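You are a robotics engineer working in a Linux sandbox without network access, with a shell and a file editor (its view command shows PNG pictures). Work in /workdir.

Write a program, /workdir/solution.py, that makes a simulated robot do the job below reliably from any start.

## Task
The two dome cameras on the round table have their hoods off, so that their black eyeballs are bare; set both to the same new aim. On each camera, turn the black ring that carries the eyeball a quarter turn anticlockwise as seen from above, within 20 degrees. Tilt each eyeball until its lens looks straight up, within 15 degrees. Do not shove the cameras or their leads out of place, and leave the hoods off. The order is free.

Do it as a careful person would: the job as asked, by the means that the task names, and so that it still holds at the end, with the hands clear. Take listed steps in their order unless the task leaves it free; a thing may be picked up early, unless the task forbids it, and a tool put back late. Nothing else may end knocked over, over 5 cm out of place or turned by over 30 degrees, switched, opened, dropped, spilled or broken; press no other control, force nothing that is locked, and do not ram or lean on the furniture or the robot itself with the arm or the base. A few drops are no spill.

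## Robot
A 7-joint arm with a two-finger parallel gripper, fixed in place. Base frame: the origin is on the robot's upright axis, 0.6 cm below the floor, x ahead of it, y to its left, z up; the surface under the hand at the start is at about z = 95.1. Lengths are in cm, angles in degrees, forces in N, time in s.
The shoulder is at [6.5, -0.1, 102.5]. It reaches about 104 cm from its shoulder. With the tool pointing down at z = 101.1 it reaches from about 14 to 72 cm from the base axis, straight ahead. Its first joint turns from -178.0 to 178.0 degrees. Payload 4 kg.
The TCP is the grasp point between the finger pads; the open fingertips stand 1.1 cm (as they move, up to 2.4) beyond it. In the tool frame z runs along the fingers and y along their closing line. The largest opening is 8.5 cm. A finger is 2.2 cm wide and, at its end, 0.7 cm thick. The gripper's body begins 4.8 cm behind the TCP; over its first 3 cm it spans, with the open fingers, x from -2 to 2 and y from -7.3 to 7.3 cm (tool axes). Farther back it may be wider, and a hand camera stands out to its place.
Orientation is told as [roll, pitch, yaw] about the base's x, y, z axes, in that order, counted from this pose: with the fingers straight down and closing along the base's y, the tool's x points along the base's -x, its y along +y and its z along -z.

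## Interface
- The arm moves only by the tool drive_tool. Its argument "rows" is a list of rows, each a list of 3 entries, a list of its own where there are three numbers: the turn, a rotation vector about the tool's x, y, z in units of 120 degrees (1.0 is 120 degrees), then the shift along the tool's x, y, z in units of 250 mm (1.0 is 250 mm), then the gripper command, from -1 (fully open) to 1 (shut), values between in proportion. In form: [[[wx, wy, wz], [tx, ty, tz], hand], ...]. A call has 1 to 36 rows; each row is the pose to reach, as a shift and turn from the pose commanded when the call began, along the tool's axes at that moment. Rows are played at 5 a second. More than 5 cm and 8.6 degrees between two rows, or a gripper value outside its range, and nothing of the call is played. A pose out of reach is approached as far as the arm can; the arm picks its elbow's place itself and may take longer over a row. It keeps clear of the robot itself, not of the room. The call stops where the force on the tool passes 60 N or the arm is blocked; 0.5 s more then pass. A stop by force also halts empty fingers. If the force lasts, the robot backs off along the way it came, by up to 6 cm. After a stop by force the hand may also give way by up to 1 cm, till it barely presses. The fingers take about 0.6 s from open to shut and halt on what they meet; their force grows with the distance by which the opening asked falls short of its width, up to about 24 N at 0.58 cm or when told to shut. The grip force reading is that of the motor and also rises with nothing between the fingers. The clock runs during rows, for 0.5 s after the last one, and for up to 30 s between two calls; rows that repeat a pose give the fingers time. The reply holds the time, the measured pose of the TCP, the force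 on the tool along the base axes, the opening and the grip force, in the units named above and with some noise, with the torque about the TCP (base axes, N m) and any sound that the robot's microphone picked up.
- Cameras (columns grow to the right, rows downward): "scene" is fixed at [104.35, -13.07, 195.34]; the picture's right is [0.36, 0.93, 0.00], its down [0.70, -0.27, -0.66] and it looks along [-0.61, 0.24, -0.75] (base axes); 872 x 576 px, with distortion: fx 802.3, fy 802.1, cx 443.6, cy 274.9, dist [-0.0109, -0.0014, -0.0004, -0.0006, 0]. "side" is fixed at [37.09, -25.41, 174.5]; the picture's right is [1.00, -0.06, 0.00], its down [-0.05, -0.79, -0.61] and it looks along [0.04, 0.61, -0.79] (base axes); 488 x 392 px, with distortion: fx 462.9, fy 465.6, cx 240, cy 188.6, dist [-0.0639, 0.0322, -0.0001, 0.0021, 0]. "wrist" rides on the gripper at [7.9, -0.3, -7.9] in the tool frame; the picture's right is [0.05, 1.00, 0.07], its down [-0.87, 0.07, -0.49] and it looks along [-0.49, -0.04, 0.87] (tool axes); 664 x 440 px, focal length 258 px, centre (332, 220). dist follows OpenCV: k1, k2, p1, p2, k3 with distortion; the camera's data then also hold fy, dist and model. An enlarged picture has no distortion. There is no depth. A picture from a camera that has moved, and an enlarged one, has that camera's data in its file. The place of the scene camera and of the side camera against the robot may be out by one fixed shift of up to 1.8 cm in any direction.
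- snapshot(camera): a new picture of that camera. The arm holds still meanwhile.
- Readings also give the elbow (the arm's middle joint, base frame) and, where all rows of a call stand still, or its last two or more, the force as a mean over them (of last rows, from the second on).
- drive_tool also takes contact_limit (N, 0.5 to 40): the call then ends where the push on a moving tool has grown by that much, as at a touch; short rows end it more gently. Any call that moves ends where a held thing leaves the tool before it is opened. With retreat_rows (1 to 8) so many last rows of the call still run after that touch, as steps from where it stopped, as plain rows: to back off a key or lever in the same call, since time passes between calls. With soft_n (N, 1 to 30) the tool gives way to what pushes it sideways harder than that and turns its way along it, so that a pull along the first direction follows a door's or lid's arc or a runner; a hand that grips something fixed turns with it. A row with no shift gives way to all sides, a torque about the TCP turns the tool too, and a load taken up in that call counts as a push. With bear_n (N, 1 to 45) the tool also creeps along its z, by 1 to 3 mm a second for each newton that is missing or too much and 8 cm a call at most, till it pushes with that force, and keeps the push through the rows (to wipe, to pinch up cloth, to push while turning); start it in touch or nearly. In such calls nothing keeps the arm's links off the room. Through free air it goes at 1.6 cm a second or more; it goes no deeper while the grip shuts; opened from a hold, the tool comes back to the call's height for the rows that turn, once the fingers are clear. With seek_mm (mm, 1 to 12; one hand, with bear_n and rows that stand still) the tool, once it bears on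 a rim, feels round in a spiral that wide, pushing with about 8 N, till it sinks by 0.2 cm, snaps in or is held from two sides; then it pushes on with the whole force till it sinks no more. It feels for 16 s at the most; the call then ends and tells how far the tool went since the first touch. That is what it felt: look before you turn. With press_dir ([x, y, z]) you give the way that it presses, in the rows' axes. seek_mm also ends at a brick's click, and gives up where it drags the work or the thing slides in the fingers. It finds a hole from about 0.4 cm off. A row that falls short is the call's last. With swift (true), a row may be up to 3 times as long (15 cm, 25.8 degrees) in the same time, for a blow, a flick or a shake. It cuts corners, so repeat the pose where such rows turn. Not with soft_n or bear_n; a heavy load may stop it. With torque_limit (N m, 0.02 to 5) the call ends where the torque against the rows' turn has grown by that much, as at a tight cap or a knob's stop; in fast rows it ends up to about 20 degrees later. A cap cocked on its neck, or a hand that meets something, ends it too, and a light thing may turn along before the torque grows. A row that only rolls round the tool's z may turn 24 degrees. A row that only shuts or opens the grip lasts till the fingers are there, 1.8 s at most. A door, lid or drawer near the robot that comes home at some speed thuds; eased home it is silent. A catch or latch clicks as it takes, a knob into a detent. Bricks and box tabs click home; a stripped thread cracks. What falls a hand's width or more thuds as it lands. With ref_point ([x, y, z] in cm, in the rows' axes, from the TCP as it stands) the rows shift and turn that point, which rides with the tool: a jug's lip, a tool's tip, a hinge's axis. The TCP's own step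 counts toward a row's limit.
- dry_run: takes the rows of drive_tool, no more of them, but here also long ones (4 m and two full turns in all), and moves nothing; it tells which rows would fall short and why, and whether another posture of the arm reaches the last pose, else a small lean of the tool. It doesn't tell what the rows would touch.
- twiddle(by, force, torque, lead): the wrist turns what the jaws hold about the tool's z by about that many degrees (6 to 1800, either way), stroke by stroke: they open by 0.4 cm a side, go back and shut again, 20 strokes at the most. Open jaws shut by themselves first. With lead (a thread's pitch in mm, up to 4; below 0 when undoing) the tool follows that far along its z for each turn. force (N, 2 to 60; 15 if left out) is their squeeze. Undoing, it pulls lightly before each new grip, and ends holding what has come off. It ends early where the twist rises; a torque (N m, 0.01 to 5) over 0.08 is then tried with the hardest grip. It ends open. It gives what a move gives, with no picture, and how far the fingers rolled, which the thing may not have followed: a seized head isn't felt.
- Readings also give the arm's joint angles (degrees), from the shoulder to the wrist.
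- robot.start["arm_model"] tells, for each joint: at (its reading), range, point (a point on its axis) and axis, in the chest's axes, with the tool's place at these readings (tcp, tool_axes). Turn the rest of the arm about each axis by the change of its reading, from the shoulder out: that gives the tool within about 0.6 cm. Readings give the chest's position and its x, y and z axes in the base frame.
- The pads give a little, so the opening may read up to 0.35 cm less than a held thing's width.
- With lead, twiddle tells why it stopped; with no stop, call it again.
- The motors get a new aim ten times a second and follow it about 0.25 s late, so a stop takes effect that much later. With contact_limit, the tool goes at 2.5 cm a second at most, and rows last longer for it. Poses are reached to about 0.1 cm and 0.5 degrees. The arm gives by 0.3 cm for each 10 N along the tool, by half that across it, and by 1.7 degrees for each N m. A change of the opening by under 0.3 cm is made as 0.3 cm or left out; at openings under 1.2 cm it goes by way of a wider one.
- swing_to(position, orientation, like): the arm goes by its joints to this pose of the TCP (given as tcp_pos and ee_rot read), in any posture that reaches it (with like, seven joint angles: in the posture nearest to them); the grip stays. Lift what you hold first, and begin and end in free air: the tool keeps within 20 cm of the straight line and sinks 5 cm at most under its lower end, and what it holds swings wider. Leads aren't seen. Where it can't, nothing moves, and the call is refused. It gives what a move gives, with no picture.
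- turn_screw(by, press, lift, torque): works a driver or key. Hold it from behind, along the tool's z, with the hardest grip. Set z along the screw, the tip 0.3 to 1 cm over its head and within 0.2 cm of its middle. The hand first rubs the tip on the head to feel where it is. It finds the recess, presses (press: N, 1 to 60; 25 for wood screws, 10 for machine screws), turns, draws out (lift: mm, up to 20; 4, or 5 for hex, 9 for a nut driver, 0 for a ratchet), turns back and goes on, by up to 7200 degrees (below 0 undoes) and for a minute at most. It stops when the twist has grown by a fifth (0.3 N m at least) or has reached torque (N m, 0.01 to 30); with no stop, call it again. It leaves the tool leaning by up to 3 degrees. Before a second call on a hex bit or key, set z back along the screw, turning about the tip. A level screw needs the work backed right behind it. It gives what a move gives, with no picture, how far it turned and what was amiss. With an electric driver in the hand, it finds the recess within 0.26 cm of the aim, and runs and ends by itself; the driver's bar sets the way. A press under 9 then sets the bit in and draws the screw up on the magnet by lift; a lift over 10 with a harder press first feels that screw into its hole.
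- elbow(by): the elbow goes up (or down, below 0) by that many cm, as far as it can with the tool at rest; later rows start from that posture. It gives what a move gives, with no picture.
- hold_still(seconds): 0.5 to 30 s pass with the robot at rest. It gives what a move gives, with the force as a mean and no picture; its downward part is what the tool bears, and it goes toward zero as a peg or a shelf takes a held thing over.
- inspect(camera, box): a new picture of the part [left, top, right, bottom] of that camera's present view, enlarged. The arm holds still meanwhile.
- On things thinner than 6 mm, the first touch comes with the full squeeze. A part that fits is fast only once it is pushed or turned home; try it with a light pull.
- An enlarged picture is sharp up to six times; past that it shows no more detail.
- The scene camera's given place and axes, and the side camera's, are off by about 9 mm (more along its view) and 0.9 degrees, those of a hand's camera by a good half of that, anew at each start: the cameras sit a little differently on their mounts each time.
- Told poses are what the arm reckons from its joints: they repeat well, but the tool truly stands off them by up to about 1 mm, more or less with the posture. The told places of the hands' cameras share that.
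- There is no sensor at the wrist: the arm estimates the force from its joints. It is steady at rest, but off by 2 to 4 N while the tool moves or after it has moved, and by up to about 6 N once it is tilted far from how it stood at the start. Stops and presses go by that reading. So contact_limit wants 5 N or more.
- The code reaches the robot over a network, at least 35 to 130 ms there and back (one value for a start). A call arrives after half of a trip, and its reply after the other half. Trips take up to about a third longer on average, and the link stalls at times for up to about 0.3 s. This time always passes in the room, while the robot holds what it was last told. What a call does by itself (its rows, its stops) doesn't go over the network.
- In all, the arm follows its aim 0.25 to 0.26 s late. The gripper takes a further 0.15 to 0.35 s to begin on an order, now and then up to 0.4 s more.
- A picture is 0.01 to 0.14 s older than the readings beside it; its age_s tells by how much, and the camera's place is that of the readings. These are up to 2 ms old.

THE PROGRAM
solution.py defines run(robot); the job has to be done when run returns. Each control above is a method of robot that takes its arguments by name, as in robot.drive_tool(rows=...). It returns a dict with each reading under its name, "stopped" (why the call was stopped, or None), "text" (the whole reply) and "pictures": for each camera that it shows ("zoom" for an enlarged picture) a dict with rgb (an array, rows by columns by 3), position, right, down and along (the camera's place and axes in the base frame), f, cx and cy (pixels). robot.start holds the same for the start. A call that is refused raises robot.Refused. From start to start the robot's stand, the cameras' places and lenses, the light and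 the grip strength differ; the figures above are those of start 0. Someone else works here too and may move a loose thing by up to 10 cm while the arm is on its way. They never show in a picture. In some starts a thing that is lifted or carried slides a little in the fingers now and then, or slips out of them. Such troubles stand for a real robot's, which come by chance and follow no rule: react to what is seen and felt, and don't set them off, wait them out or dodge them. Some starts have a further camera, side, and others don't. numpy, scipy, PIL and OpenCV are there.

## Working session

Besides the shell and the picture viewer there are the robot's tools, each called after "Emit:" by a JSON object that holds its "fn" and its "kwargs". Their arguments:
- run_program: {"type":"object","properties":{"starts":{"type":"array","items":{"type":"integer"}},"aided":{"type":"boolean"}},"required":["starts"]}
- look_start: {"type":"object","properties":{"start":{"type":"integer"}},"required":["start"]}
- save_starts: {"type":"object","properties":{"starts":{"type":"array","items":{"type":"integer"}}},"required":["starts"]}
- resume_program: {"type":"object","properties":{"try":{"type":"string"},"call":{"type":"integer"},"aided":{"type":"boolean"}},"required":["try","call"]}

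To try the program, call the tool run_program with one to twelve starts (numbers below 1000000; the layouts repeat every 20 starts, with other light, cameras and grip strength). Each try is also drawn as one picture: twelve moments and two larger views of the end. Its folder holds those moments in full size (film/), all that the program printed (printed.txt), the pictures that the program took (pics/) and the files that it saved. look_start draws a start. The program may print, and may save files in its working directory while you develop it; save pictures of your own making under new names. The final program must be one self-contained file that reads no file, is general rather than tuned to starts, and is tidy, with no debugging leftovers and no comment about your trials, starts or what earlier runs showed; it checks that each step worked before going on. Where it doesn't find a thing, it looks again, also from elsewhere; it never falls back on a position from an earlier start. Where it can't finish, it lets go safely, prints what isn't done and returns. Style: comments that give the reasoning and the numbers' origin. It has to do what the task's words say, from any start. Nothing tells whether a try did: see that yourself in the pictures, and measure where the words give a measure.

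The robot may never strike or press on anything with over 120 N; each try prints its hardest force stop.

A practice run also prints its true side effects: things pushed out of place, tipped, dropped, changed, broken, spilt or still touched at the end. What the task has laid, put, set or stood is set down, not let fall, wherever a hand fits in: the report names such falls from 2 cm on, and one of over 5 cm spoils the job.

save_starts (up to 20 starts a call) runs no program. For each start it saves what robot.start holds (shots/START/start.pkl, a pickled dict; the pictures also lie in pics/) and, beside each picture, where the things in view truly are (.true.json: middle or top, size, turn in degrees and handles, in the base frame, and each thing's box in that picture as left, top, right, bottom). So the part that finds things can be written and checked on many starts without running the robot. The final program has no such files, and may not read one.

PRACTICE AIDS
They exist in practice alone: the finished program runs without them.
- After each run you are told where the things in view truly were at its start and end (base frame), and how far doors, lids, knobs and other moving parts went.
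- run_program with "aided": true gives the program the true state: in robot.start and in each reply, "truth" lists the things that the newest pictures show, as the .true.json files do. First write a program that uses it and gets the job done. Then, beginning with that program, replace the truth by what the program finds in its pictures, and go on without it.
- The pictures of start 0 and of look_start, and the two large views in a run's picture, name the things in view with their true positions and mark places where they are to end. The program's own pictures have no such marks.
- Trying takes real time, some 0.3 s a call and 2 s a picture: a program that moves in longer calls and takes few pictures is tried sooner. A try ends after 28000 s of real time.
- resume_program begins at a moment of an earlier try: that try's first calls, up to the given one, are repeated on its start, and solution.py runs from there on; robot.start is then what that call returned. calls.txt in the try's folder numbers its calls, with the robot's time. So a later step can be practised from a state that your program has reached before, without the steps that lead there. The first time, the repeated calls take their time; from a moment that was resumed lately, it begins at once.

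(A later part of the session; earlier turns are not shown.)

Emit:
{"fn": "run_program", "kwargs": {"starts": [212,213,214,215,216,217,218,219]}}

```text
start 212: the program ran to its end; ended at 157 s after 83 calls; force stops 0; side effects: none; picture: runs/013_start212/film.png
truly, at the start (base frame, cm): second dome camera eyeball middle [36.2, 17.0, 99.2], turned to 40.0 degrees (shut 0.0, open 75.0); second dome camera pan ring middle [36.2, 17.0, 96.1], turned to 0.0 degrees (shut -175.0, open 175.0); first dome camera eyeball middle [55.7, 9.4, 99.2], turned to 40.0 degrees (shut 0.0, open 75.0); first dome camera pan ring middle [55.7, 9.4, 96.1], turned to 0.0 degrees (shut -175.0, open 175.0); second camera power tail middle [36.4, 4.8, 94.7]; second camera network tail middle [38.1, 6.7, 95.0]; second camera power socket middle [42.1, 5.6, 94.7], turned 108.0 degrees; second dome camera lens barrel middle [36.3, 18.7, 101.2], turned to 112.0 degrees (shut -175.0, open 175.0); second camera lead splitter middle [30.6, 6.6, 94.7], turned 71.0 degrees; first dome camera lens barrel middle [55.7, 11.1, 101.2], turned to 83.3 degrees (shut -175.0, open 175.0); second camera network socket middle [44.6, 10.7, 95.3], turned 123.0 degrees; second dome camera middle [36.2, 17.0, 95.0], turned 177.0 degrees; second camera lead middle [26.4, 15.1, 94.5]; second dome camera reset button middle [38.1, 20.7, 95.6], slid to -0.0 (shut 0.0, open 0.1); first dome camera middle [55.7, 9.4, 95.0], turned 177.0 degrees; first dome camera reset button middle [59.8, 9.5, 95.6], slid to -0.0 (shut 0.0, open 0.1)
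truly, at the end (base frame, cm): second dome camera eyeball middle [36.2, 17.0, 99.2], turned to 4.2 degrees (shut 0.0, open 75.0); second dome camera pan ring middle [36.2, 17.0, 96.1], turned to 89.2 degrees (shut -175.0, open 175.0); first dome camera eyeball middle [55.7, 9.4, 99.2], turned to 2.5 degrees (shut 0.0, open 75.0); first dome camera pan ring middle [55.7, 9.4, 96.1], turned to 89.7 degrees (shut -175.0, open 175.0); first dome camera lens barrel middle [55.6, 9.4, 101.8], turned to 83.3 degrees (shut -175.0, open 175.0); first dome camera middle [55.7, 9.4, 95.0], turned 177.0 degrees; second camera network socket middle [44.6, 10.7, 95.3], turned 123.0 degrees; second dome camera lens barrel middle [36.0, 17.0, 101.8], turned to 112.0 degrees (shut -175.0, open 175.0); first dome camera reset button middle [59.8, 9.5, 95.6], slid to -0.0 (shut 0.0, open 0.1); second camera power socket middle [42.1, 5.6, 94.7], turned 108.0 degrees; second camera network tail middle [38.1, 6.7, 95.0]; second camera power tail middle [36.4, 4.8, 94.7]; second dome camera middle [36.2, 17.0, 95.0], turned 177.0 degrees; second dome camera reset button middle [38.1, 20.6, 95.6], slid to -0.0 (shut 0.0, open 0.1); second camera lead splitter middle [30.6, 6.6, 94.7], turned 71.0 degrees; first camera lead middle [69.6, 12.8, 94.5]
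truly, parts that move: second dome camera eyeball turns from 0 (shut) to 75 (open) degrees: 40 at the start, 4.2 to 40 on the way, 4.2 at the end; second dome camera pan ring turns from -175 (shut) to 175 (open) degrees: 0 at the start, 0 to 89.2 on the way, 89.2 at the end; first dome camera eyeball turns from 0 (shut) to 75 (open) degrees: 40 at the start, 2.5 to 40 on the way, 2.5 at the end; first dome camera pan ring turns from -175 (shut) to 175 (open) degrees: 0 at the start, 0 to 89.7 on the way, 89.7 at the end; second dome camera lens barrel turns from -175 (shut) to 175 (open) degrees: 112 at the start, 112 to 112 on the way, 112 at the end; first dome camera lens barrel turns from -175 (shut) to 175 (open) degrees: 83.3 at the start, 83.3 to 83.3 on the way, 83.3 at the end; second dome camera reset button slides from 0 (shut) to 1 (open) mm: -0 at the start, -0 to -0 on the way, -0 at the end; first dome camera reset button slides from 0 (shut) to 1 (open) mm: -0 at the start, -0 to -0 on the way, -0 at the end
Done: dome camera at (36, 17), ring turned by 89 degrees, lens 4 degrees from straight up.
Done: dome camera at (56, 9), ring turned by 90 degrees, lens 2 degrees from straight up.
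DEV base turn [-0.5, 0.0] shift [0.04, 0.1]
DEV base turn [-0.5, -0.5] shift [0.02, 0.08]

start 213: the program ran to its end; ended at 161 s after 83 calls; force stops 0; side effects: none; picture: runs/013_start213/film.png
truly, at the start (base frame, cm): second dome camera eyeball middle [32.8, 23.9, 99.6], turned to 40.0 degrees (shut 0.0, open 75.0); second dome camera pan ring middle [32.8, 23.9, 96.6], turned to 0.0 degrees (shut -175.0, open 175.0); first dome camera eyeball middle [52.7, 17.6, 99.6], turned to 40.0 degrees (shut 0.0, open 75.0); first dome camera pan ring middle [52.7, 17.6, 96.6], turned to 0.0 degrees (shut -175.0, open 175.0); second dome camera lens barrel middle [32.8, 25.6, 101.7], turned to 40.6 degrees (shut -175.0, open 175.0); quick start guide middle [18.1, 42.4, 94.8], its own corners [[21.1, 47.8, 94.7], [13.6, 46.6, 94.7], [15.2, 37.0, 94.7], [22.7, 38.2, 94.7]], 100% lying open; star key middle [29.8, 37.9, 94.9], turned -49.0 degrees; second camera lead middle [23.1, 21.3, 95.0]; second dome camera middle [32.8, 23.9, 95.5], turned -179.0 degrees; second camera lead splitter middle [27.9, 13.1, 95.2], turned 77.0 degrees; drill template middle [39.7, 40.6, 94.7], its own corners [[44.6, 48.1, 94.8], [31.8, 44.9, 94.7], [34.8, 33.1, 94.7], [47.6, 36.3, 94.7]], 100% lying open; second dome camera hood middle [28.1, 58.6, 98.6], turned 166.0 degrees; second camera network tail middle [35.6, 13.5, 95.5]; second camera power tail middle [33.8, 11.9, 95.2]; second camera network socket middle [41.3, 16.8, 95.8], turned 150.0 degrees; second camera power socket middle [39.8, 13.0, 95.2], turned 111.0 degrees
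truly, at the end (base frame, cm): second dome camera eyeball middle [32.7, 23.8, 99.6], turned to 1.8 degrees (shut 0.0, open 75.0); second dome camera pan ring middle [32.7, 23.8, 96.6], turned to 88.9 degrees (shut -175.0, open 175.0); first dome camera eyeball middle [52.7, 17.6, 99.6], turned to 0.8 degrees (shut 0.0, open 75.0); first dome camera pan ring middle [52.7, 17.6, 96.6], turned to 90.2 degrees (shut -175.0, open 175.0); first dome camera lens barrel middle [52.6, 17.6, 102.3], turned to -116.0 degrees (shut -175.0, open 175.0); first dome camera middle [52.7, 17.6, 95.5], turned -179.0 degrees; first dome camera reset button middle [56.8, 18.1, 96.1], slid to -0.0 (shut 0.0, open 0.1); second camera network socket middle [41.3, 16.8, 95.8], turned 150.0 degrees; second camera power socket middle [39.8, 13.0, 95.2], turned 111.0 degrees; second dome camera lens barrel middle [32.7, 23.8, 102.3], turned to 40.6 degrees (shut -175.0, open 175.0); second camera network tail middle [35.6, 13.5, 95.5]; second camera power tail middle [33.8, 11.9, 95.2]; second dome camera middle [32.7, 23.8, 95.5], turned -178.0 degrees; first camera lead middle [66.4, 22.0, 95.0]; second camera lead splitter middle [27.9, 13.1, 95.2], turned 77.0 degrees; first camera power socket middle [60.5, 32.3, 95.2], turned -85.0 degrees
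truly, parts that move: second dome camera eyeball turns from 0 (shut) to 75 (open) degrees: 40 at the start, 1.8 to 40 on the way, 1.8 at the end; second dome camera pan ring turns from -175 (shut) to 175 (open) degrees: 0 at the start, -0.8 to 88.9 on the way, 88.9 at the end; first dome camera eyeball turns from 0 (shut) to 75 (open) degrees: 40 at the start, 0.8 to 40.1 on the way, 0.8 at the end; first dome camera pan ring turns from -175 (shut) to 175 (open) degrees: 0 at the start, 0 to 90.2 on the way, 90.2 at the end; second dome camera lens barrel turns from -175 (shut) to 175 (open) degrees: 40.6 at the start, 40.6 to 40.6 on the way, 40.6 at the end; second dome camera reset button slides from 0 (shut) to 1 (open) mm: -0 at the start, -0 to -0 on the way, -0 at the end; first dome camera lens barrel turns from -175 (shut) to 175 (open) degrees: -116 at the start, -116 to -116 on the way, -116 at the end; first dome camera reset button slides from 0 (shut) to 1 (open) mm: -0 at the start, -0 to -0 on the way, -0 at the end
Done: dome camera at (33, 24), ring turned by 89 degrees, lens 1 degrees from straight up.
Done: dome camera at (53, 18), ring turned by 90 degrees, lens 2 degrees from straight up.
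DEV base turn [0.5, 1.5] shift [0.16, 0.1]
DEV base turn [0.0, 0.0] shift [0.1, 0.1]

start 214: the program ran to its end; ended at 157 s after 83 calls; force stops 0; side effects: none; picture: runs/013_start214/film.png
truly, at the start (base frame, cm): second dome camera eyeball middle [37.1, 20.5, 98.7], turned to 40.0 degrees (shut 0.0, open 75.0); second dome camera pan ring middle [37.1, 20.5, 95.6], turned to 0.0 degrees (shut -175.0, open 175.0); first dome camera eyeball middle [57.1, 14.2, 98.7], turned to 40.0 degrees (shut 0.0, open 75.0); first dome camera pan ring middle [57.1, 14.2, 95.6], turned to 0.0 degrees (shut -175.0, open 175.0); second camera power tail middle [38.2, 8.5, 94.2]; second camera lead splitter middle [32.3, 9.7, 94.2], turned 76.0 degrees; second camera power socket middle [44.1, 9.6, 94.2], turned 111.0 degrees; second camera network tail middle [40.0, 11.3, 94.3]; second dome camera lens barrel middle [37.1, 22.2, 100.7], turned to -61.1 degrees (shut -175.0, open 175.0); first dome camera lens barrel middle [57.0, 16.0, 100.7], turned to -0.0 degrees (shut -175.0, open 175.0); second camera network socket middle [44.7, 17.5, 94.8], turned 168.0 degrees; second dome camera middle [37.1, 20.5, 94.5], turned -179.0 degrees; second camera lead middle [27.5, 17.8, 94.0]; first dome camera middle [57.1, 14.2, 94.5], turned -179.0 degrees
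truly, at the end (base frame, cm): second dome camera eyeball middle [37.1, 20.4, 98.7], turned to 1.5 degrees (shut 0.0, open 75.0); second dome camera pan ring middle [37.1, 20.4, 95.6], turned to 89.5 degrees (shut -175.0, open 175.0); first dome camera eyeball middle [57.1, 14.1, 98.7], turned to 2.1 degrees (shut 0.0, open 75.0); first dome camera pan ring middle [57.1, 14.1, 95.6], turned to 89.6 degrees (shut -175.0, open 175.0); first dome camera lens barrel middle [57.0, 14.1, 101.4], turned to -0.0 degrees (shut -175.0, open 175.0); second dome camera lens barrel middle [37.0, 20.4, 101.4], turned to -61.1 degrees (shut -175.0, open 175.0); second camera power socket middle [44.1, 9.6, 94.2], turned 111.0 degrees; first dome camera middle [57.1, 14.1, 94.5], turned -179.0 degrees; second camera network socket middle [44.7, 17.5, 94.8], turned 168.0 degrees; second camera network tail middle [40.0, 11.3, 94.3]; first dome camera reset button middle [61.2, 14.6, 95.1], slid to -0.0 (shut 0.0, open 0.1); second camera power tail middle [38.2, 8.5, 94.2]; second dome camera middle [37.1, 20.4, 94.5], turned -179.0 degrees; second camera lead splitter middle [32.3, 9.7, 94.2], turned 76.0 degrees; second dome camera reset button middle [38.7, 24.2, 95.1], slid to -0.0 (shut 0.0, open 0.1); first camera lead middle [70.8, 18.7, 94.0]
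truly, parts that move: second dome camera eyeball turns from 0 (shut) to 75 (open) degrees: 40 at the start, 1.4 to 40 on the way, 1.5 at the end; second dome camera pan ring turns from -175 (shut) to 175 (open) degrees: 0 at the start, -0.1 to 89.5 on the way, 89.5 at the end; first dome camera eyeball turns from 0 (shut) to 75 (open) degrees: 40 at the start, 1.5 to 40 on the way, 2.1 at the end; first dome camera pan ring turns from -175 (shut) to 175 (open) degrees: 0 at the start, 0 to 89.6 on the way, 89.6 at the end; second dome camera lens barrel turns from -175 (shut) to 175 (open) degrees: -61.1 at the start, -61.1 to -61.1 on the way, -61.1 at the end; first dome camera lens barrel turns from -175 (shut) to 175 (open) degrees: -0 at the start, -0 to -0 on the way, -0 at the end; second dome camera reset button slides from 0 (shut) to 1 (open) mm: -0 at the start, -0 to -0 on the way, -0 at the end; first dome camera reset button slides from 0 (shut) to 1 (open) mm: -0 at the start, -0 to -0 on the way, -0 at the end
Done: dome camera at (37, 20), ring turned by 90 degrees, lens 1 degrees from straight up.
Done: dome camera at (57, 14), ring turned by 90 degrees, lens 1 degrees from straight up.
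DEV base turn [0.0, 0.0] shift [0.08, 0.08]
DEV base turn [0.0, -0.5] shift [0.04, 0.14]

start 215: the program ran to its end; ended at 161 s after 83 calls; force stops 0; side effects: none; picture: runs/013_start215/film.png
truly, at the start (base frame, cm): second dome camera eyeball middle [31.2, 23.0, 98.8], turned to 40.0 degrees (shut 0.0, open 75.0); second dome camera pan ring middle [31.2, 23.0, 95.7], turned to 0.0 degrees (shut -175.0, open 175.0); first dome camera eyeball middle [51.6, 18.2, 98.8], turned to 40.0 degrees (shut 0.0, open 75.0); first dome camera pan ring middle [51.6, 18.2, 95.7], turned to 0.0 degrees (shut -175.0, open 175.0); second camera power tail middle [33.0, 10.7, 94.3]; second camera power socket middle [38.6, 12.4, 94.4], turned 118.0 degrees; second camera lead splitter middle [27.0, 11.6, 94.4], turned 78.0 degrees; second camera network tail middle [33.1, 13.8, 94.4]; first dome camera lens barrel middle [51.4, 19.9, 100.8], turned to -93.5 degrees (shut -175.0, open 175.0); second camera network socket middle [37.3, 19.2, 94.9], turned 116.0 degrees; second dome camera lens barrel middle [31.1, 24.7, 100.8], turned to -73.0 degrees (shut -175.0, open 175.0); large recorder power button middle [28.5, -37.2, 91.1], slid to -0.0 (shut 0.0, open 0.2); first dome camera middle [51.6, 18.2, 94.6], turned -174.0 degrees; second camera lead middle [21.8, 19.6, 94.2]; second dome camera middle [31.2, 23.0, 94.6], turned -174.0 degrees
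truly, at the end (base frame, cm): second dome camera eyeball middle [31.3, 23.0, 98.8], turned to 2.6 degrees (shut 0.0, open 75.0); second dome camera pan ring middle [31.3, 23.0, 95.7], turned to 89.4 degrees (shut -175.0, open 175.0); first dome camera eyeball middle [51.6, 18.2, 98.8], turned to 1.9 degrees (shut 0.0, open 75.0); first dome camera pan ring middle [51.6, 18.2, 95.7], turned to 89.4 degrees (shut -175.0, open 175.0); first dome camera lens barrel middle [51.6, 18.2, 101.5], turned to -93.5 degrees (shut -175.0, open 175.0); first dome camera middle [51.6, 18.2, 94.6], turned -174.0 degrees; second dome camera lens barrel middle [31.2, 23.0, 101.5], turned to -73.0 degrees (shut -175.0, open 175.0); second camera power socket middle [38.6, 12.4, 94.4], turned 118.0 degrees; second camera network socket middle [37.4, 19.2, 94.9], turned 116.0 degrees; second camera network tail middle [33.1, 13.8, 94.4]; second camera power tail middle [33.0, 10.7, 94.3]; first camera lead middle [64.9, 23.7, 94.2]; second dome camera middle [31.3, 23.0, 94.6], turned -174.0 degrees; second dome camera reset button middle [32.6, 26.8, 95.3], slid to -0.0 (shut 0.0, open 0.1); second camera lead splitter middle [27.0, 11.6, 94.4], turned 78.0 degrees; first camera power socket middle [58.3, 33.6, 94.4], turned -80.0 degrees
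truly, parts that move: second dome camera eyeball turns from 0 (shut) to 75 (open) degrees: 40 at the start, 2.6 to 40.1 on the way, 2.6 at the end; second dome camera pan ring turns from -175 (shut) to 175 (open) degrees: 0 at the start, 0 to 89.4 on the way, 89.4 at the end; first dome camera eyeball turns from 0 (shut) to 75 (open) degrees: 40 at the start, 1.5 to 40 on the way, 1.9 at the end; first dome camera pan ring turns from -175 (shut) to 175 (open) degrees: 0 at the start, 0 to 89.4 on the way, 89.4 at the end; first dome camera lens barrel turns from -175 (shut) to 175 (open) degrees: -93.5 at the start, -93.5 to -93.5 on the way, -93.5 at the end; second dome camera lens barrel turns from -175 (shut) to 175 (open) degrees: -73 at the start, -73 to -73 on the way, -73 at the end; large recorder power button slides from 0 (shut) to 2 (open) mm: -0 at the start, -0 to -0 on the way, -0 at the end; second dome camera reset button slides from 0 (shut) to 1 (open) mm: -0 at the start, -0 to -0 on the way, -0 at the end
Done: dome camera at (31, 23), ring turned by 89 degrees, lens 2 degrees from straight up.
Done: dome camera at (52, 18), ring turned by 90 degrees, lens 4 degrees from straight up.
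DEV base turn [0.0, 0.5] shift [0.08, 0.04]
DEV base turn [-0.5, 0.0] shift [0.04, 0.09]

start 216: the program ran to its end; ended at 162 s after 83 calls; force stops 0; side effects: none; picture: runs/013_start216/film.png
truly, at the start (base frame, cm): second dome camera eyeball middle [36.3, 18.2, 99.8], turned to 40.0 degrees (shut 0.0, open 75.0); second dome camera pan ring middle [36.3, 18.2, 96.8], turned to 0.0 degrees (shut -175.0, open 175.0); first dome camera eyeball middle [56.0, 11.3, 99.8], turned to 40.0 degrees (shut 0.0, open 75.0); first dome camera pan ring middle [56.0, 11.3, 96.8], turned to 0.0 degrees (shut -175.0, open 175.0); second dome camera lens barrel middle [36.3, 20.0, 101.9], turned to 160.5 degrees (shut -175.0, open 175.0); second camera network tail middle [38.7, 7.2, 95.6]; second camera power tail middle [36.9, 6.2, 95.3]; second camera power socket middle [42.9, 7.1, 95.4], turned 109.0 degrees; second camera network socket middle [42.5, 11.6, 95.9], turned 174.0 degrees; second camera lead splitter middle [31.1, 7.6, 95.4], turned 74.0 degrees; first dome camera lens barrel middle [56.0, 13.0, 101.9], turned to 119.5 degrees (shut -175.0, open 175.0); second dome camera middle [36.3, 18.2, 95.7], turned 179.0 degrees; second camera lead middle [26.5, 16.0, 95.2]; first dome camera middle [56.0, 11.3, 95.7], turned 179.0 degrees; drill template middle [43.7, 34.8, 94.9], its own corners [[48.8, 42.1, 94.9], [35.9, 39.3, 94.9], [38.5, 27.4, 94.9], [51.4, 30.2, 94.9]], 100% lying open; star key middle [33.9, 35.5, 95.1], turned -68.0 degrees
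truly, at the end (base frame, cm): second dome camera eyeball middle [36.4, 18.2, 99.8], turned to 2.2 degrees (shut 0.0, open 75.0); second dome camera pan ring middle [36.4, 18.2, 96.8], turned to 90.1 degrees (shut -175.0, open 175.0); first dome camera eyeball middle [56.0, 11.3, 99.8], turned to 1.8 degrees (shut 0.0, open 75.0); first dome camera pan ring middle [56.0, 11.3, 96.8], turned to 90.5 degrees (shut -175.0, open 175.0); first dome camera lens barrel middle [55.9, 11.3, 102.5], turned to 119.5 degrees (shut -175.0, open 175.0); second dome camera lens barrel middle [36.3, 18.2, 102.5], turned to 160.5 degrees (shut -175.0, open 175.0); first dome camera middle [56.0, 11.3, 95.7], turned 180.0 degrees; second camera power socket middle [42.9, 7.1, 95.4], turned 109.0 degrees; second camera network socket middle [42.5, 11.6, 95.9], turned 174.0 degrees; second camera network tail middle [38.7, 7.2, 95.6]; second camera power tail middle [36.9, 6.2, 95.3]; second dome camera middle [36.4, 18.2, 95.7], turned 179.0 degrees; second camera lead splitter middle [31.1, 7.6, 95.4], turned 74.0 degrees; first camera lead middle [69.8, 15.4, 95.2]; first camera power socket middle [64.2, 25.8, 95.4], turned -87.0 degrees; first camera network socket middle [61.4, 28.2, 95.9], turned -89.0 degrees
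truly, parts that move: second dome camera eyeball turns from 0 (shut) to 75 (open) degrees: 40 at the start, 2 to 40 on the way, 2.2 at the end; second dome camera pan ring turns from -175 (shut) to 175 (open) degrees: 0 at the start, 0 to 90.1 on the way, 90.1 at the end; first dome camera eyeball turns from 0 (shut) to 75 (open) degrees: 40 at the start, 1.8 to 40 on the way, 1.8 at the end; first dome camera pan ring turns from -175 (shut) to 175 (open) degrees: 0 at the start, -0.3 to 90.5 on the way, 90.5 at the end; second dome camera lens barrel turns from -175 (shut) to 175 (open) degrees: 160.5 at the start, 160.5 to 160.5 on the way, 160.5 at the end; first dome camera lens barrel turns from -175 (shut) to 175 (open) degrees: 119.5 at the start, 119.5 to 119.5 on the way, 119.5 at the end; second dome camera reset button slides from 0 (shut) to 1 (open) mm: -0 at the start, -0 to -0 on the way, -0 at the end; first dome camera reset button slides from 0 (shut) to 1 (open) mm: -0 at the start, -0 to -0 on the way, -0 at the end
Done: dome camera at (36, 18), ring turned by 89 degrees, lens 1 degrees from straight up.
Done: dome camera at (56, 11), ring turned by 90 degrees, lens 2 degrees from straight up.
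DEV base turn [0.5, 1.0] shift [0.04, 0.1]
DEV base turn [0.0, 0.5] shift [0.1, 0.08]

start 217: the program ran to its end; ended at 152 s after 81 calls; force stops 0; side effects: none; picture: runs/013_start217/film.png
truly, at the start (base frame, cm): second dome camera eyeball middle [41.3, 9.7, 98.5], turned to 40.0 degrees (shut 0.0, open 75.0); second dome camera pan ring middle [41.3, 9.7, 95.5], turned to 0.0 degrees (shut -175.0, open 175.0); first dome camera eyeball middle [60.1, 0.7, 98.5], turned to 40.0 degrees (shut 0.0, open 75.0); first dome camera pan ring middle [60.1, 0.7, 95.5], turned to 0.0 degrees (shut -175.0, open 175.0); second dome camera lens barrel middle [41.5, 11.4, 100.6], turned to 114.5 degrees (shut -175.0, open 175.0); second dome camera middle [41.3, 9.7, 94.4], turned 173.0 degrees; second dome camera reset button middle [43.4, 13.2, 95.0], slid to -0.0 (shut 0.0, open 0.1); second camera lead middle [31.3, 8.5, 93.9]; second camera lead splitter middle [34.9, -0.3, 94.1], turned 68.0 degrees; second camera network tail middle [42.8, -0.8, 94.2]; second camera power tail middle [40.6, -2.3, 94.0]; second camera power socket middle [46.4, -2.1, 94.0], turned 103.0 degrees; second camera network socket middle [50.8, 0.8, 94.7], turned 93.0 degrees; first dome camera lens barrel middle [60.3, 2.4, 100.6], turned to 134.8 degrees (shut -175.0, open 175.0); star key middle [38.5, 24.9, 93.8], turned -101.0 degrees; first dome camera middle [60.1, 0.7, 94.4], turned 173.0 degrees
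truly, at the end (base frame, cm): second dome camera eyeball middle [41.3, 9.8, 98.5], turned to 0.0 degrees (shut 0.0, open 75.0); second dome camera pan ring middle [41.3, 9.8, 95.5], turned to 90.5 degrees (shut -175.0, open 175.0); first dome camera eyeball middle [60.0, 0.8, 98.5], turned to 2.7 degrees (shut 0.0, open 75.0); first dome camera pan ring middle [60.0, 0.8, 95.5], turned to 90.9 degrees (shut -175.0, open 175.0); first dome camera lens barrel middle [59.9, 0.8, 101.2], turned to 134.8 degrees (shut -175.0, open 175.0); second dome camera lens barrel middle [41.3, 9.8, 101.2], turned to 114.5 degrees (shut -175.0, open 175.0); second camera network socket middle [50.8, 0.8, 94.7], turned 93.0 degrees; second camera power socket middle [46.4, -2.1, 94.0], turned 103.0 degrees; second camera network tail middle [42.8, -0.8, 94.2]; first dome camera middle [60.0, 0.8, 94.4], turned 172.0 degrees; second camera power tail middle [40.6, -2.3, 94.0]; first dome camera reset button middle [64.1, 0.6, 95.0], slid to -0.0 (shut 0.0, open 0.1); second camera lead splitter middle [34.9, -0.3, 94.1], turned 68.0 degrees; second dome camera middle [41.3, 9.8, 94.4], turned 172.0 degrees; second camera lead middle [31.4, 8.6, 93.9]; first camera lead middle [74.2, 3.2, 93.9]
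truly, parts that move: second dome camera eyeball turns from 0 (shut) to 75 (open) degrees: 40 at the start, 0 to 40 on the way, 0 at the end; second dome camera pan ring turns from -175 (shut) to 175 (open) degrees: 0 at the start, -0.2 to 90.5 on the way, 90.5 at the end; first dome camera eyeball turns from 0 (shut) to 75 (open) degrees: 40 at the start, 2.7 to 40.1 on the way, 2.7 at the end; first dome camera pan ring turns from -175 (shut) to 175 (open) degrees: 0 at the start, 0 to 90.9 on the way, 90.9 at the end; second dome camera lens barrel turns from -175 (shut) to 175 (open) degrees: 114.5 at the start, 114.5 to 114.5 on the way, 114.5 at the end; second dome camera reset button slides from 0 (shut) to 1 (open) mm: -0 at the start, -0 to -0 on the way, -0 at the end; first dome camera lens barrel turns from -175 (shut) to 175 (open) degrees: 134.8 at the start, 134.8 to 134.8 on the way, 134.8 at the end; first dome camera reset button slides from 0 (shut) to 1 (open) mm: -0 at the start, -0 to -0 on the way, -0 at the end
Done: dome camera at (41, 10), ring turned by 90 degrees, lens 0 degrees from straight up.
Done: dome camera at (60, 1), ring turned by 92 degrees, lens 2 degrees from straight up.
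DEV base turn [-0.5, -0.5] shift [0.05, 0.03]
DEV base turn [-0.5, -2.0] shift [0.17, 0.22]

start 218: the program ran to its end; ended at 156 s after 83 calls; force stops 0; side effects: none; picture: runs/013_start218/film.png
truly, at the start (base frame, cm): second dome camera eyeball middle [31.6, 24.2, 100.2], turned to 40.0 degrees (shut 0.0, open 75.0); second dome camera pan ring middle [31.6, 24.2, 97.2], turned to 0.0 degrees (shut -175.0, open 175.0); first dome camera eyeball middle [52.0, 19.6, 100.2], turned to 40.0 degrees (shut 0.0, open 75.0); first dome camera pan ring middle [52.0, 19.6, 97.2], turned to 0.0 degrees (shut -175.0, open 175.0); first dome camera lens barrel middle [51.8, 21.3, 102.3], turned to 13.8 degrees (shut -175.0, open 175.0); second dome camera lens barrel middle [31.4, 26.0, 102.3], turned to -44.0 degrees (shut -175.0, open 175.0); second camera network socket middle [40.5, 18.0, 96.4], turned 157.0 degrees; second camera power socket middle [39.3, 13.9, 95.8], turned 116.0 degrees; second camera network tail middle [35.4, 13.3, 96.2]; second dome camera reset button middle [33.0, 28.1, 96.7], slid to -0.0 (shut 0.0, open 0.1); second dome camera middle [31.6, 24.2, 96.1], turned -174.0 degrees; first dome camera middle [52.0, 19.6, 96.1], turned -174.0 degrees; second camera power tail middle [33.6, 12.3, 95.8]; second camera lead splitter middle [27.6, 13.1, 95.8], turned 81.0 degrees; second camera lead middle [22.2, 20.8, 95.6]; first camera network socket middle [55.4, 37.0, 96.3], turned -82.0 degrees
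truly, at the end (base frame, cm): second dome camera eyeball middle [31.7, 24.1, 100.2], turned to 2.5 degrees (shut 0.0, open 75.0); second dome camera pan ring middle [31.7, 24.1, 97.2], turned to 89.5 degrees (shut -175.0, open 175.0); first dome camera eyeball middle [52.0, 19.4, 100.2], turned to 2.1 degrees (shut 0.0, open 75.0); first dome camera pan ring middle [52.0, 19.4, 97.2], turned to 89.5 degrees (shut -175.0, open 175.0); first dome camera lens barrel middle [51.9, 19.4, 102.9], turned to 13.8 degrees (shut -175.0, open 175.0); first dome camera middle [52.0, 19.4, 96.1], turned -174.0 degrees; second camera network socket middle [40.5, 18.0, 96.4], turned 157.0 degrees; second dome camera lens barrel middle [31.6, 24.1, 102.9], turned to -44.0 degrees (shut -175.0, open 175.0); second camera power socket middle [39.3, 13.9, 95.8], turned 116.0 degrees; second camera network tail middle [35.4, 13.3, 96.2]; second camera power tail middle [33.6, 12.3, 95.8]; second dome camera middle [31.7, 24.1, 96.1], turned -174.0 degrees; first camera lead middle [65.3, 25.2, 95.6]; second camera lead splitter middle [27.6, 13.1, 95.8], turned 81.0 degrees; first camera power socket middle [58.6, 35.0, 95.8], turned -80.0 degrees; first camera network socket middle [55.4, 37.0, 96.3], turned -82.0 degrees
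truly, parts that move: second dome camera eyeball turns from 0 (shut) to 75 (open) degrees: 40 at the start, 2.4 to 40 on the way, 2.5 at the end; second dome camera pan ring turns from -175 (shut) to 175 (open) degrees: 0 at the start, 0 to 89.5 on the way, 89.5 at the end; first dome camera eyeball turns from 0 (shut) to 75 (open) degrees: 40 at the start, 1.8 to 40.1 on the way, 2.1 at the end; first dome camera pan ring turns from -175 (shut) to 175 (open) degrees: 0 at the start, 0 to 89.5 on the way, 89.5 at the end; first dome camera lens barrel turns from -175 (shut) to 175 (open) degrees: 13.8 at the start, 13.8 to 13.8 on the way, 13.8 at the end; second dome camera lens barrel turns from -175 (shut) to 175 (open) degrees: -44 at the start, -44 to -44 on the way, -44 at the end; second dome camera reset button slides from 0 (shut) to 1 (open) mm: -0 at the start, -0 to -0 on the way, -0 at the end; first dome camera reset button slides from 0 (shut) to 1 (open) mm: -0 at the start, -0 to -0 on the way, -0 at the end
Done: dome camera at (32, 24), ring turned by 89 degrees, lens 2 degrees from straight up.
Done: dome camera at (52, 19), ring turned by 90 degrees, lens 2 degrees from straight up.
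DEV base turn [0.0, 0.5] shift [0.12, 0.23]
DEV base turn [0.0, 0.0] shift [0.09, 0.28]

start 219: the program ran to its end; ended at 157 s after 83 calls; force stops 0; side effects: none; picture: runs/013_start219/film.png
truly, at the start (base frame, cm): second dome camera eyeball middle [33.6, 25.3, 99.7], turned to 40.0 degrees (shut 0.0, open 75.0); second dome camera pan ring middle [33.6, 25.3, 96.6], turned to 0.0 degrees (shut -175.0, open 175.0); first dome camera eyeball middle [54.0, 20.7, 99.7], turned to 40.0 degrees (shut 0.0, open 75.0); first dome camera pan ring middle [54.0, 20.7, 96.6], turned to 0.0 degrees (shut -175.0, open 175.0); second camera power tail middle [35.7, 13.3, 95.2]; second camera network tail middle [37.4, 15.1, 95.5]; second camera power socket middle [41.3, 14.9, 95.3], turned 117.0 degrees; second camera lead splitter middle [29.8, 14.1, 95.3], turned 81.0 degrees; second dome camera lens barrel middle [33.4, 27.0, 101.7], turned to 155.5 degrees (shut -175.0, open 175.0); second camera network socket middle [44.0, 19.2, 95.8], turned 133.0 degrees; first dome camera lens barrel middle [53.8, 22.5, 101.7], turned to -123.6 degrees (shut -175.0, open 175.0); second dome camera middle [33.6, 25.3, 95.5], turned -174.0 degrees; second camera lead middle [24.2, 21.8, 95.0]; first dome camera middle [54.0, 20.7, 95.5], turned -174.0 degrees
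truly, at the end (base frame, cm): second dome camera eyeball middle [33.6, 25.2, 99.7], turned to 1.6 degrees (shut 0.0, open 75.0); second dome camera pan ring middle [33.6, 25.2, 96.6], turned to 89.9 degrees (shut -175.0, open 175.0); first dome camera eyeball middle [54.1, 20.7, 99.7], turned to 2.7 degrees (shut 0.0, open 75.0); first dome camera pan ring middle [54.1, 20.7, 96.6], turned to 90.3 degrees (shut -175.0, open 175.0); first dome camera lens barrel middle [53.9, 20.6, 102.4], turned to -123.6 degrees (shut -175.0, open 175.0); second camera network socket middle [44.0, 19.2, 95.8], turned 133.0 degrees; second dome camera lens barrel middle [33.6, 25.2, 102.4], turned to 155.5 degrees (shut -175.0, open 175.0); second camera power socket middle [41.3, 14.9, 95.3], turned 117.0 degrees; first dome camera middle [54.1, 20.7, 95.5], turned -174.0 degrees; first dome camera reset button middle [58.1, 21.4, 96.1], slid to -0.0 (shut 0.0, open 0.1); second camera network tail middle [37.4, 15.1, 95.5]; second camera power tail middle [35.7, 13.3, 95.2]; second dome camera middle [33.6, 25.2, 95.5], turned -173.0 degrees; second camera lead splitter middle [29.8, 14.1, 95.3], turned 81.0 degrees; first camera lead middle [67.3, 26.4, 95.1]; first camera network socket middle [57.4, 38.2, 95.8], turned -82.0 degrees
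truly, parts that move: second dome camera eyeball turns from 0 (shut) to 75 (open) degrees: 40 at the start, 1.4 to 40 on the way, 1.6 at the end; second dome camera pan ring turns from -175 (shut) to 175 (open) degrees: 0 at the start, -0.7 to 89.9 on the way, 89.9 at the end; first dome camera eyeball turns from 0 (shut) to 75 (open) degrees: 40 at the start, 1.9 to 40 on the way, 2.7 at the end; first dome camera pan ring turns from -175 (shut) to 175 (open) degrees: 0 at the start, 0 to 90.3 on the way, 90.3 at the end; second dome camera lens barrel turns from -175 (shut) to 175 (open) degrees: 155.5 at the start, 155.5 to 155.5 on the way, 155.5 at the end; first dome camera lens barrel turns from -175 (shut) to 175 (open) degrees: -123.6 at the start, -123.6 to -123.6 on the way, -123.6 at the end; second dome camera reset button slides from 0 (shut) to 1 (open) mm: -0 at the start, -0 to -0 on the way, -0 at the end; first dome camera reset button slides from 0 (shut) to 1 (open) mm: -0 at the start, -0 to -0 on the way, -0 at the end
Done: dome camera at (34, 25), ring turned by 89 degrees, lens 1 degrees from straight up.
Done: dome camera at (54, 21), ring turned by 90 degrees, lens 2 degrees from straight up.
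DEV base turn [1.0, 1.5] shift [0.07, 0.1]
DEV base turn [0.0, 0.0] shift [0.06, 0.07]
```

View /workdir/runs/012_start204/film.png

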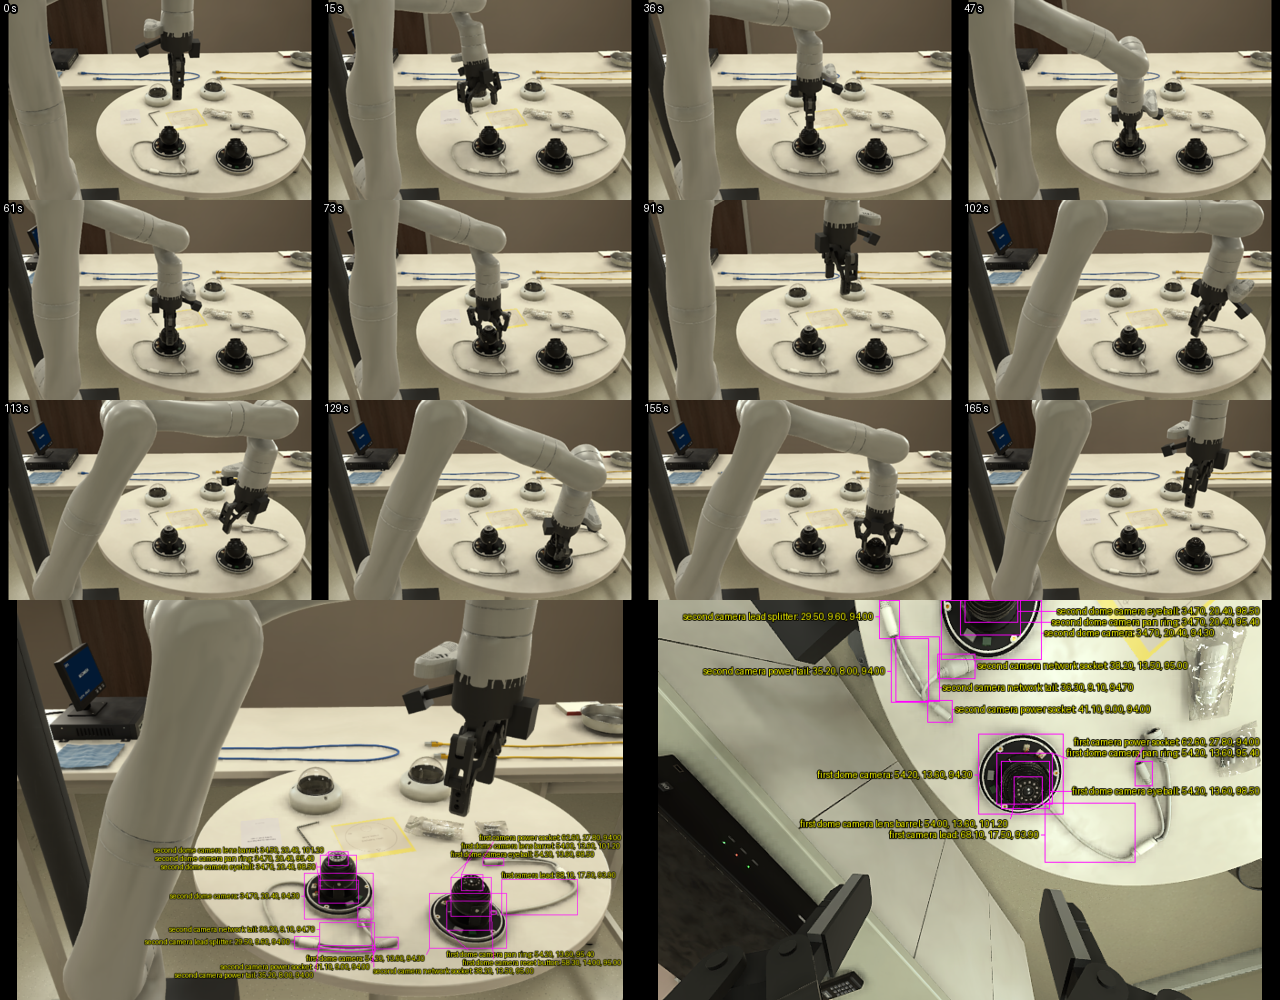

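```bash
cd /workdir && cat > stats.py <<'EOF'
import sys,glob,re,ast,numpy as np
for d in sys.argv[1:]:
    L=open(d+'/log.txt').read().split('\n')
    g=lambda k:[float(l.split()[-1]) for l in L if l.startswith(k)]
    rims=[l for l in L if l.startswith('find_rim')]
    n=[int(re.search(r'(\d+)\)$',l).group(1)) if 'None' not in l else 0 for l in rims]
    fr=[ast.literal_eval(l[8:]) for l in L if l.startswith('fit_rim')]
    F=[];G=[];J=[]
    for l in L:
        if l.startswith('note'):
            a=re.findall(r'\[[^\]]*\]',l); f=ast.literal_eval(a[2]); F.append(f); J.append(ast.literal_eval(a[3]))
            m=re.search(r'\] (\d+\.\d+) (-?\d+\.\d+) \[',l); w,gf=float(m.group(1)),float(m.group(2))
            if w<6: G.append(round(gf))
    J=np.array(J)
    print(d[5:],'side' if glob.glob(d+'/pics/000_side.png') else '----','rim min %d none %d'%(min(x for x in n if x),n.count(0)),'boss %.1f mark %.1f lens %.2f'%(min(g('find_bosses')),min(g('find_mark')),min(g('find_lens'))),'r',[f[1] for f in fr],'fix %.2f'%max(abs(x) for f in fr for x in f[2]),'Fz %.0f'%max(f[2] for f in F),'G',min(G),max(G),'|j7| %.0f |j3| %.0f'%(abs(J[:,6]).max(),abs(J[:,2]).max()),'reachF',sum(l=='can_reach False' for l in L))
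EOF
python stats.py runs/011_* runs/012_* runs/013_*
```

```text
011_start10 side rim min 83 none 0 boss 3.0 mark 1.4 lens 0.05 r [5.08, 5.03] fix 0.93 Fz 17 G 17 36 |j7| 150 |j3| 78 reachF 0
011_start5 side rim min 88 none 0 boss 3.1 mark 1.5 lens 0.07 r [4.99, 5.01] fix 0.41 Fz 16 G 22 88 |j7| 164 |j3| 21 reachF 0
011_start6 side rim min 55 none 0 boss 2.9 mark 1.5 lens 0.06 r [4.98, 4.99] fix 0.63 Fz 12 G 19 42 |j7| 119 |j3| 24 reachF 0
011_start8 side rim min 86 none 0 boss 3.1 mark 1.5 lens 0.09 r [5.01, 5.13] fix 0.66 Fz 18 G 14 88 |j7| 134 |j3| 25 reachF 0
012_start200 side rim min 79 none 0 boss 2.9 mark 1.5 lens 0.06 r [4.99, 5.0] fix 0.80 Fz 16 G 20 42 |j7| 163 |j3| 28 reachF 0
012_start201 side rim min 55 none 0 boss 3.0 mark 1.4 lens 0.07 r [5.0, 5.02] fix 0.79 Fz 6 G 12 62 |j7| 144 |j3| 29 reachF 0
012_start202 side rim min 84 none 0 boss 3.2 mark 1.5 lens 0.06 r [5.03, 5.01] fix 0.71 Fz 17 G 17 22 |j7| 154 |j3| 72 reachF 0
012_start203 side rim min 47 none 0 boss 3.1 mark 1.4 lens 0.10 r [5.03, 4.97] fix 1.13 Fz 13 G 16 48 |j7| 147 |j3| 31 reachF 0
012_start204 side rim min 87 none 0 boss 2.8 mark 1.5 lens 0.07 r [4.99, 5.02] fix 1.04 Fz 18 G 12 66 |j7| 158 |j3| 21 reachF 0
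012_start207 side rim min 88 none 0 boss 3.1 mark 1.4 lens 0.07 r [5.03, 4.97] fix 0.67 Fz 17 G 19 76 |j7| 138 |j3| 21 reachF 0
012_start209 side rim min 87 none 0 boss 3.3 mark 1.5 lens 0.11 r [5.04, 5.01] fix 0.62 Fz 15 G 16 45 |j7| 152 |j3| 78 reachF 0
012_start211 side rim min 59 none 0 boss 3.1 mark 1.4 lens 0.17 r [5.04, 5.03] fix 0.46 Fz 15 G 16 48 |j7| 165 |j3| 26 reachF 0
013_start212 side rim min 86 none 0 boss 3.0 mark 1.4 lens 0.06 r [5.02, 5.02] fix 1.11 Fz 17 G 16 37 |j7| 152 |j3| 73 reachF 0
013_start213 side rim min 77 none 0 boss 3.2 mark 1.5 lens 0.07 r [5.03, 5.06] fix 0.47 Fz 17 G 22 87 |j7| 130 |j3| 21 reachF 0
013_start214 side rim min 81 none 0 boss 2.8 mark 1.5 lens 0.07 r [5.03, 5.03] fix 0.62 Fz 16 G 16 48 |j7| 156 |j3| 72 reachF 0
013_start215 side rim min 82 none 0 boss 2.9 mark 1.4 lens 0.06 r [5.01, 5.03] fix 0.48 Fz 16 G 17 33 |j7| 159 |j3| 26 reachF 0
013_start216 side rim min 85 none 0 boss 3.2 mark 1.5 lens 0.08 r [5.03, 5.06] fix 0.49 Fz 14 G 17 31 |j7| 149 |j3| 78 reachF 0
013_start217 side rim min 86 none 0 boss 3.1 mark 1.5 lens 0.16 r [5.04, 4.94] fix 0.80 Fz 17 G 13 80 |j7| 145 |j3| 76 reachF 0
013_start218 side rim min 85 none 0 boss 3.1 mark 1.5 lens 0.07 r [4.99, 4.96] fix 1.24 Fz 16 G 18 61 |j7| 146 |j3| 23 reachF 0
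013_start219 side rim min 85 none 0 boss 3.1 mark 1.4 lens 0.09 r [5.04, 5.05] fix 1.05 Fz 16 G 14 81 |j7| 151 |j3| 78 reachF 0
```

```bash
cd /workdir && for d in runs/011_* runs/012_* runs/013_*; do echo -n "$d: "; grep -E "^(find_lens|read_angles|fit_rim)" $d/log.txt | awk '{ if ($1=="find_lens") printf "%s ", $NF; else if ($1=="fit_rim") printf "|| "; else printf "| " }'; echo; done; grep -n find_rim runs/012_start203/log.txt | head -30; grep -E "^note" runs/012_start201/log.txt | awk '$12<6 || $13<6' | cut -c1-150 | grep -E " 5\.[0-9]+ "
```

```text
runs/011_start10: || 1.05 0.07 1.24 | 0.85 | 0.37 | || 0.85 0.05 1.32 | 1.00 | 0.27 | 
runs/011_start5: || 0.94 0.11 1.30 | 0.99 | 0.96 | || 0.87 0.07 1.25 | 0.90 | 0.92 | 
runs/011_start6: || 0.69 0.06 1.25 | 0.91 | 0.53 | || 0.82 1.03 | 0.92 | 1.16 | 
runs/011_start8: || 1.02 0.09 1.31 | 0.95 | 0.99 | || 0.87 0.11 1.27 | 0.93 | 0.95 | 
runs/012_start200: || 1.17 0.06 1.35 | 1.01 | 0.90 | || 0.89 0.06 1.24 | 0.97 | 0.28 | 
runs/012_start201: || 1.01 0.07 1.15 | 0.93 | 0.89 | || 1.08 0.21 | 0.96 | 0.34 | 
runs/012_start202: || 1.06 0.06 1.28 | 0.97 | 0.95 | || 0.98 0.07 1.33 | 0.96 | 0.32 | 
runs/012_start203: || 0.96 0.11 1.28 | 1.00 | 0.98 | || 0.86 0.10 1.21 | 0.92 | 0.31 | 
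runs/012_start204: || 0.90 0.07 1.15 | 0.92 | 0.99 | || 0.93 0.07 1.30 | 0.96 | 0.92 | 
runs/012_start207: || 1.00 0.07 1.27 | 0.89 | 0.85 | || 1.04 0.09 1.33 | 0.96 | 0.95 | 
runs/012_start209: || 0.94 0.20 | 0.97 | 1.01 | || 0.91 0.11 1.31 | 1.05 | 0.72 | 
runs/012_start211: || 1.03 0.17 1.26 | 1.05 | 0.91 | || 0.99 0.17 1.31 | 0.95 | 0.25 | 
runs/013_start212: || 1.06 0.08 1.29 | 0.93 | 0.98 | || 1.02 0.06 1.35 | 0.98 | 0.58 | 
runs/013_start213: || 1.03 0.19 1.25 | 0.99 | 0.93 | || 1.02 0.07 1.31 | 1.00 | 0.27 | 
runs/013_start214: || 0.90 0.07 1.24 | 1.00 | 0.89 | || 0.76 0.09 1.13 | 0.97 | 0.63 | 
runs/013_start215: || 0.86 0.06 1.10 | 0.89 | 0.80 | || 0.86 0.06 1.20 | 0.90 | 0.26 | 
runs/013_start216: || 1.13 0.08 1.26 | 0.96 | 0.96 | || 1.06 0.09 1.32 | 1.00 | 0.43 | 
runs/013_start217: || 0.83 0.30 | 0.95 | 0.81 | || 0.76 0.16 1.15 | 0.96 | 0.90 | 
runs/013_start218: || 1.00 0.07 1.17 | 0.92 | 0.83 | || 0.92 0.08 1.32 | 1.03 | 0.29 | 
runs/013_start219: || 0.87 0.13 1.15 | 0.80 | 0.84 | || 0.80 0.09 1.14 | 0.94 | 0.85 | 
2:find_rim ([36.77, 12.8, 96.5], 87)
3:find_rim ([55.01, 5.08, 96.5], 47)
6:find_rim ([37.11, 14.6, 96.5], 113)
8:find_rim ([36.98, 14.76, 96.5], 91)
11:find_rim ([37.07, 13.79, 96.5], 87)
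13:find_rim ([37.11, 14.59, 96.5], 114)
17:find_rim ([36.99, 14.19, 96.3], 99)
22:find_rim ([37.06, 14.19, 96.3], 114)
29:find_rim ([37.02, 14.26, 96.3], 90)
38:find_rim ([37.03, 14.17, 96.3], 92)
45:find_rim ([37.0, 14.18, 96.3], 96)
57:find_rim ([36.99, 14.03, 96.3], 96)
65:find_rim ([56.71, 6.13, 96.5], 114)
67:find_rim ([56.43, 6.67, 96.5], 89)
70:find_rim ([56.27, 5.73, 96.5], 82)
72:find_rim ([56.67, 6.12, 96.5], 114)
76:find_rim ([56.32, 6.18, 96.4], 103)
81:find_rim ([56.27, 6.18, 96.4], 116)
88:find_rim ([56.3, 6.19, 96.4], 88)
97:find_rim ([56.28, 6.17, 96.4], 97)
104:find_rim ([56.27, 6.15, 96.4], 96)
116:find_rim ([56.21, 6.1, 96.4], 93)
note 41.0 [40.92, 17.76, 101.02] [18.4, 0.1, 174.0] [-2.2, -2.1, 1.1] 5.56 62.2 [41.9, 22.0, 6.6, 88.8, 11.4, 81.9, -44.4] [18.09, 10.19, 141.5] None 
note 45.0 [40.9, 17.05, 101.05] [-18.4, 0.3, 174.2] [-0.8, 1.1, 2.9] 5.56 62.4 [17.9, 8.4, 6.8, 107.5, -21.4, 60.1, -6.9] [12.11, 1.39, 144.11] None 
note 61.4 [40.87, 17.48, 101.02] [1.5, 0.1, 174.5] [-1.3, 0.7, 0.2] 5.56 62.2 [32.0, 13.7, 5.7, 97.5, 0.0, 69.5, -31.9] [14.82, 4.9, 143.3] None mean 
note 64.2 [40.85, 17.45, 101.04] [1.5, 0.1, 174.5] [-1.4, 0.8, 0.5] 5.56 12.9 [32.0, 13.7, 5.7, 97.5, 0.0, 69.6, -31.9] [14.82, 4.9, 143.3] None mean 
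note 69.4 [40.84, 17.49, 100.46] [1.4, -0.1, -115.5] [-2.1, 1.7, 4.2] 5.56 13.3 [22.7, 13.3, -5.9, 99.3, 2.8, 66.8, 35.0] [15.11, 3.2, 143.42] None 
note 72.4 [40.81, 17.38, 101.05] [1.3, -0.1, -96.0] [-0.6, 0.4, -0.5] 5.56 12.4 [19.7, 12.9, -9.0, 98.8, 3.1, 67.5, 54.4] [14.91, 2.61, 143.49] None 
note 118.7 [59.88, 9.05, 101.03] [18.4, 0.0, 174.1] [-0.6, 0.5, 2.4] 5.56 62.3 [24.7, 39.8, 12.9, 58.7, 9.0, 88.7, -20.9] [30.79, 10.8, 134.7] None me
note 122.7 [59.86, 8.36, 101.06] [-18.3, 0.1, 174.0] [-2.8, 1.6, 0.6] 5.56 62.2 [-1.0, 32.0, 1.1, 72.2, -19.5, 75.2, 0.8] [28.29, -0.9, 138.11] None 
note 139.4 [59.94, 8.73, 101.09] [1.2, 0.1, 174.3] [-1.5, 0.8, 1.0] 5.56 62.2 [13.0, 34.2, 6.3, 65.4, -2.4, 80.7, -13.1] [29.2, 4.8, 137.2] None mean 
note 141.8 [59.94, 8.73, 101.1] [1.2, 0.2, 174.3] [-1.6, 0.7, 1.2] 5.56 13.5 [13.0, 34.2, 6.3, 65.4, -2.4, 80.7, -13.1] [29.2, 4.8, 137.2] None mean f
note 146.8 [59.88, 8.78, 100.58] [1.6, 0.5, -115.5] [-1.8, 1.2, 5.5] 5.56 12.7 [4.7, 33.5, -8.8, 68.1, 5.6, 77.2, 51.4] [29.07, 1.31, 137.6] None 
note 149.7 [59.91, 8.65, 101.09] [1.4, 0.1, -96.0] [-0.1, 1.3, -1.1] 5.56 12.8 [2.0, 33.9, -13.5, 67.1, 8.0, 78.5, 69.4] [29.42, 0.21, 137.49] None 
```

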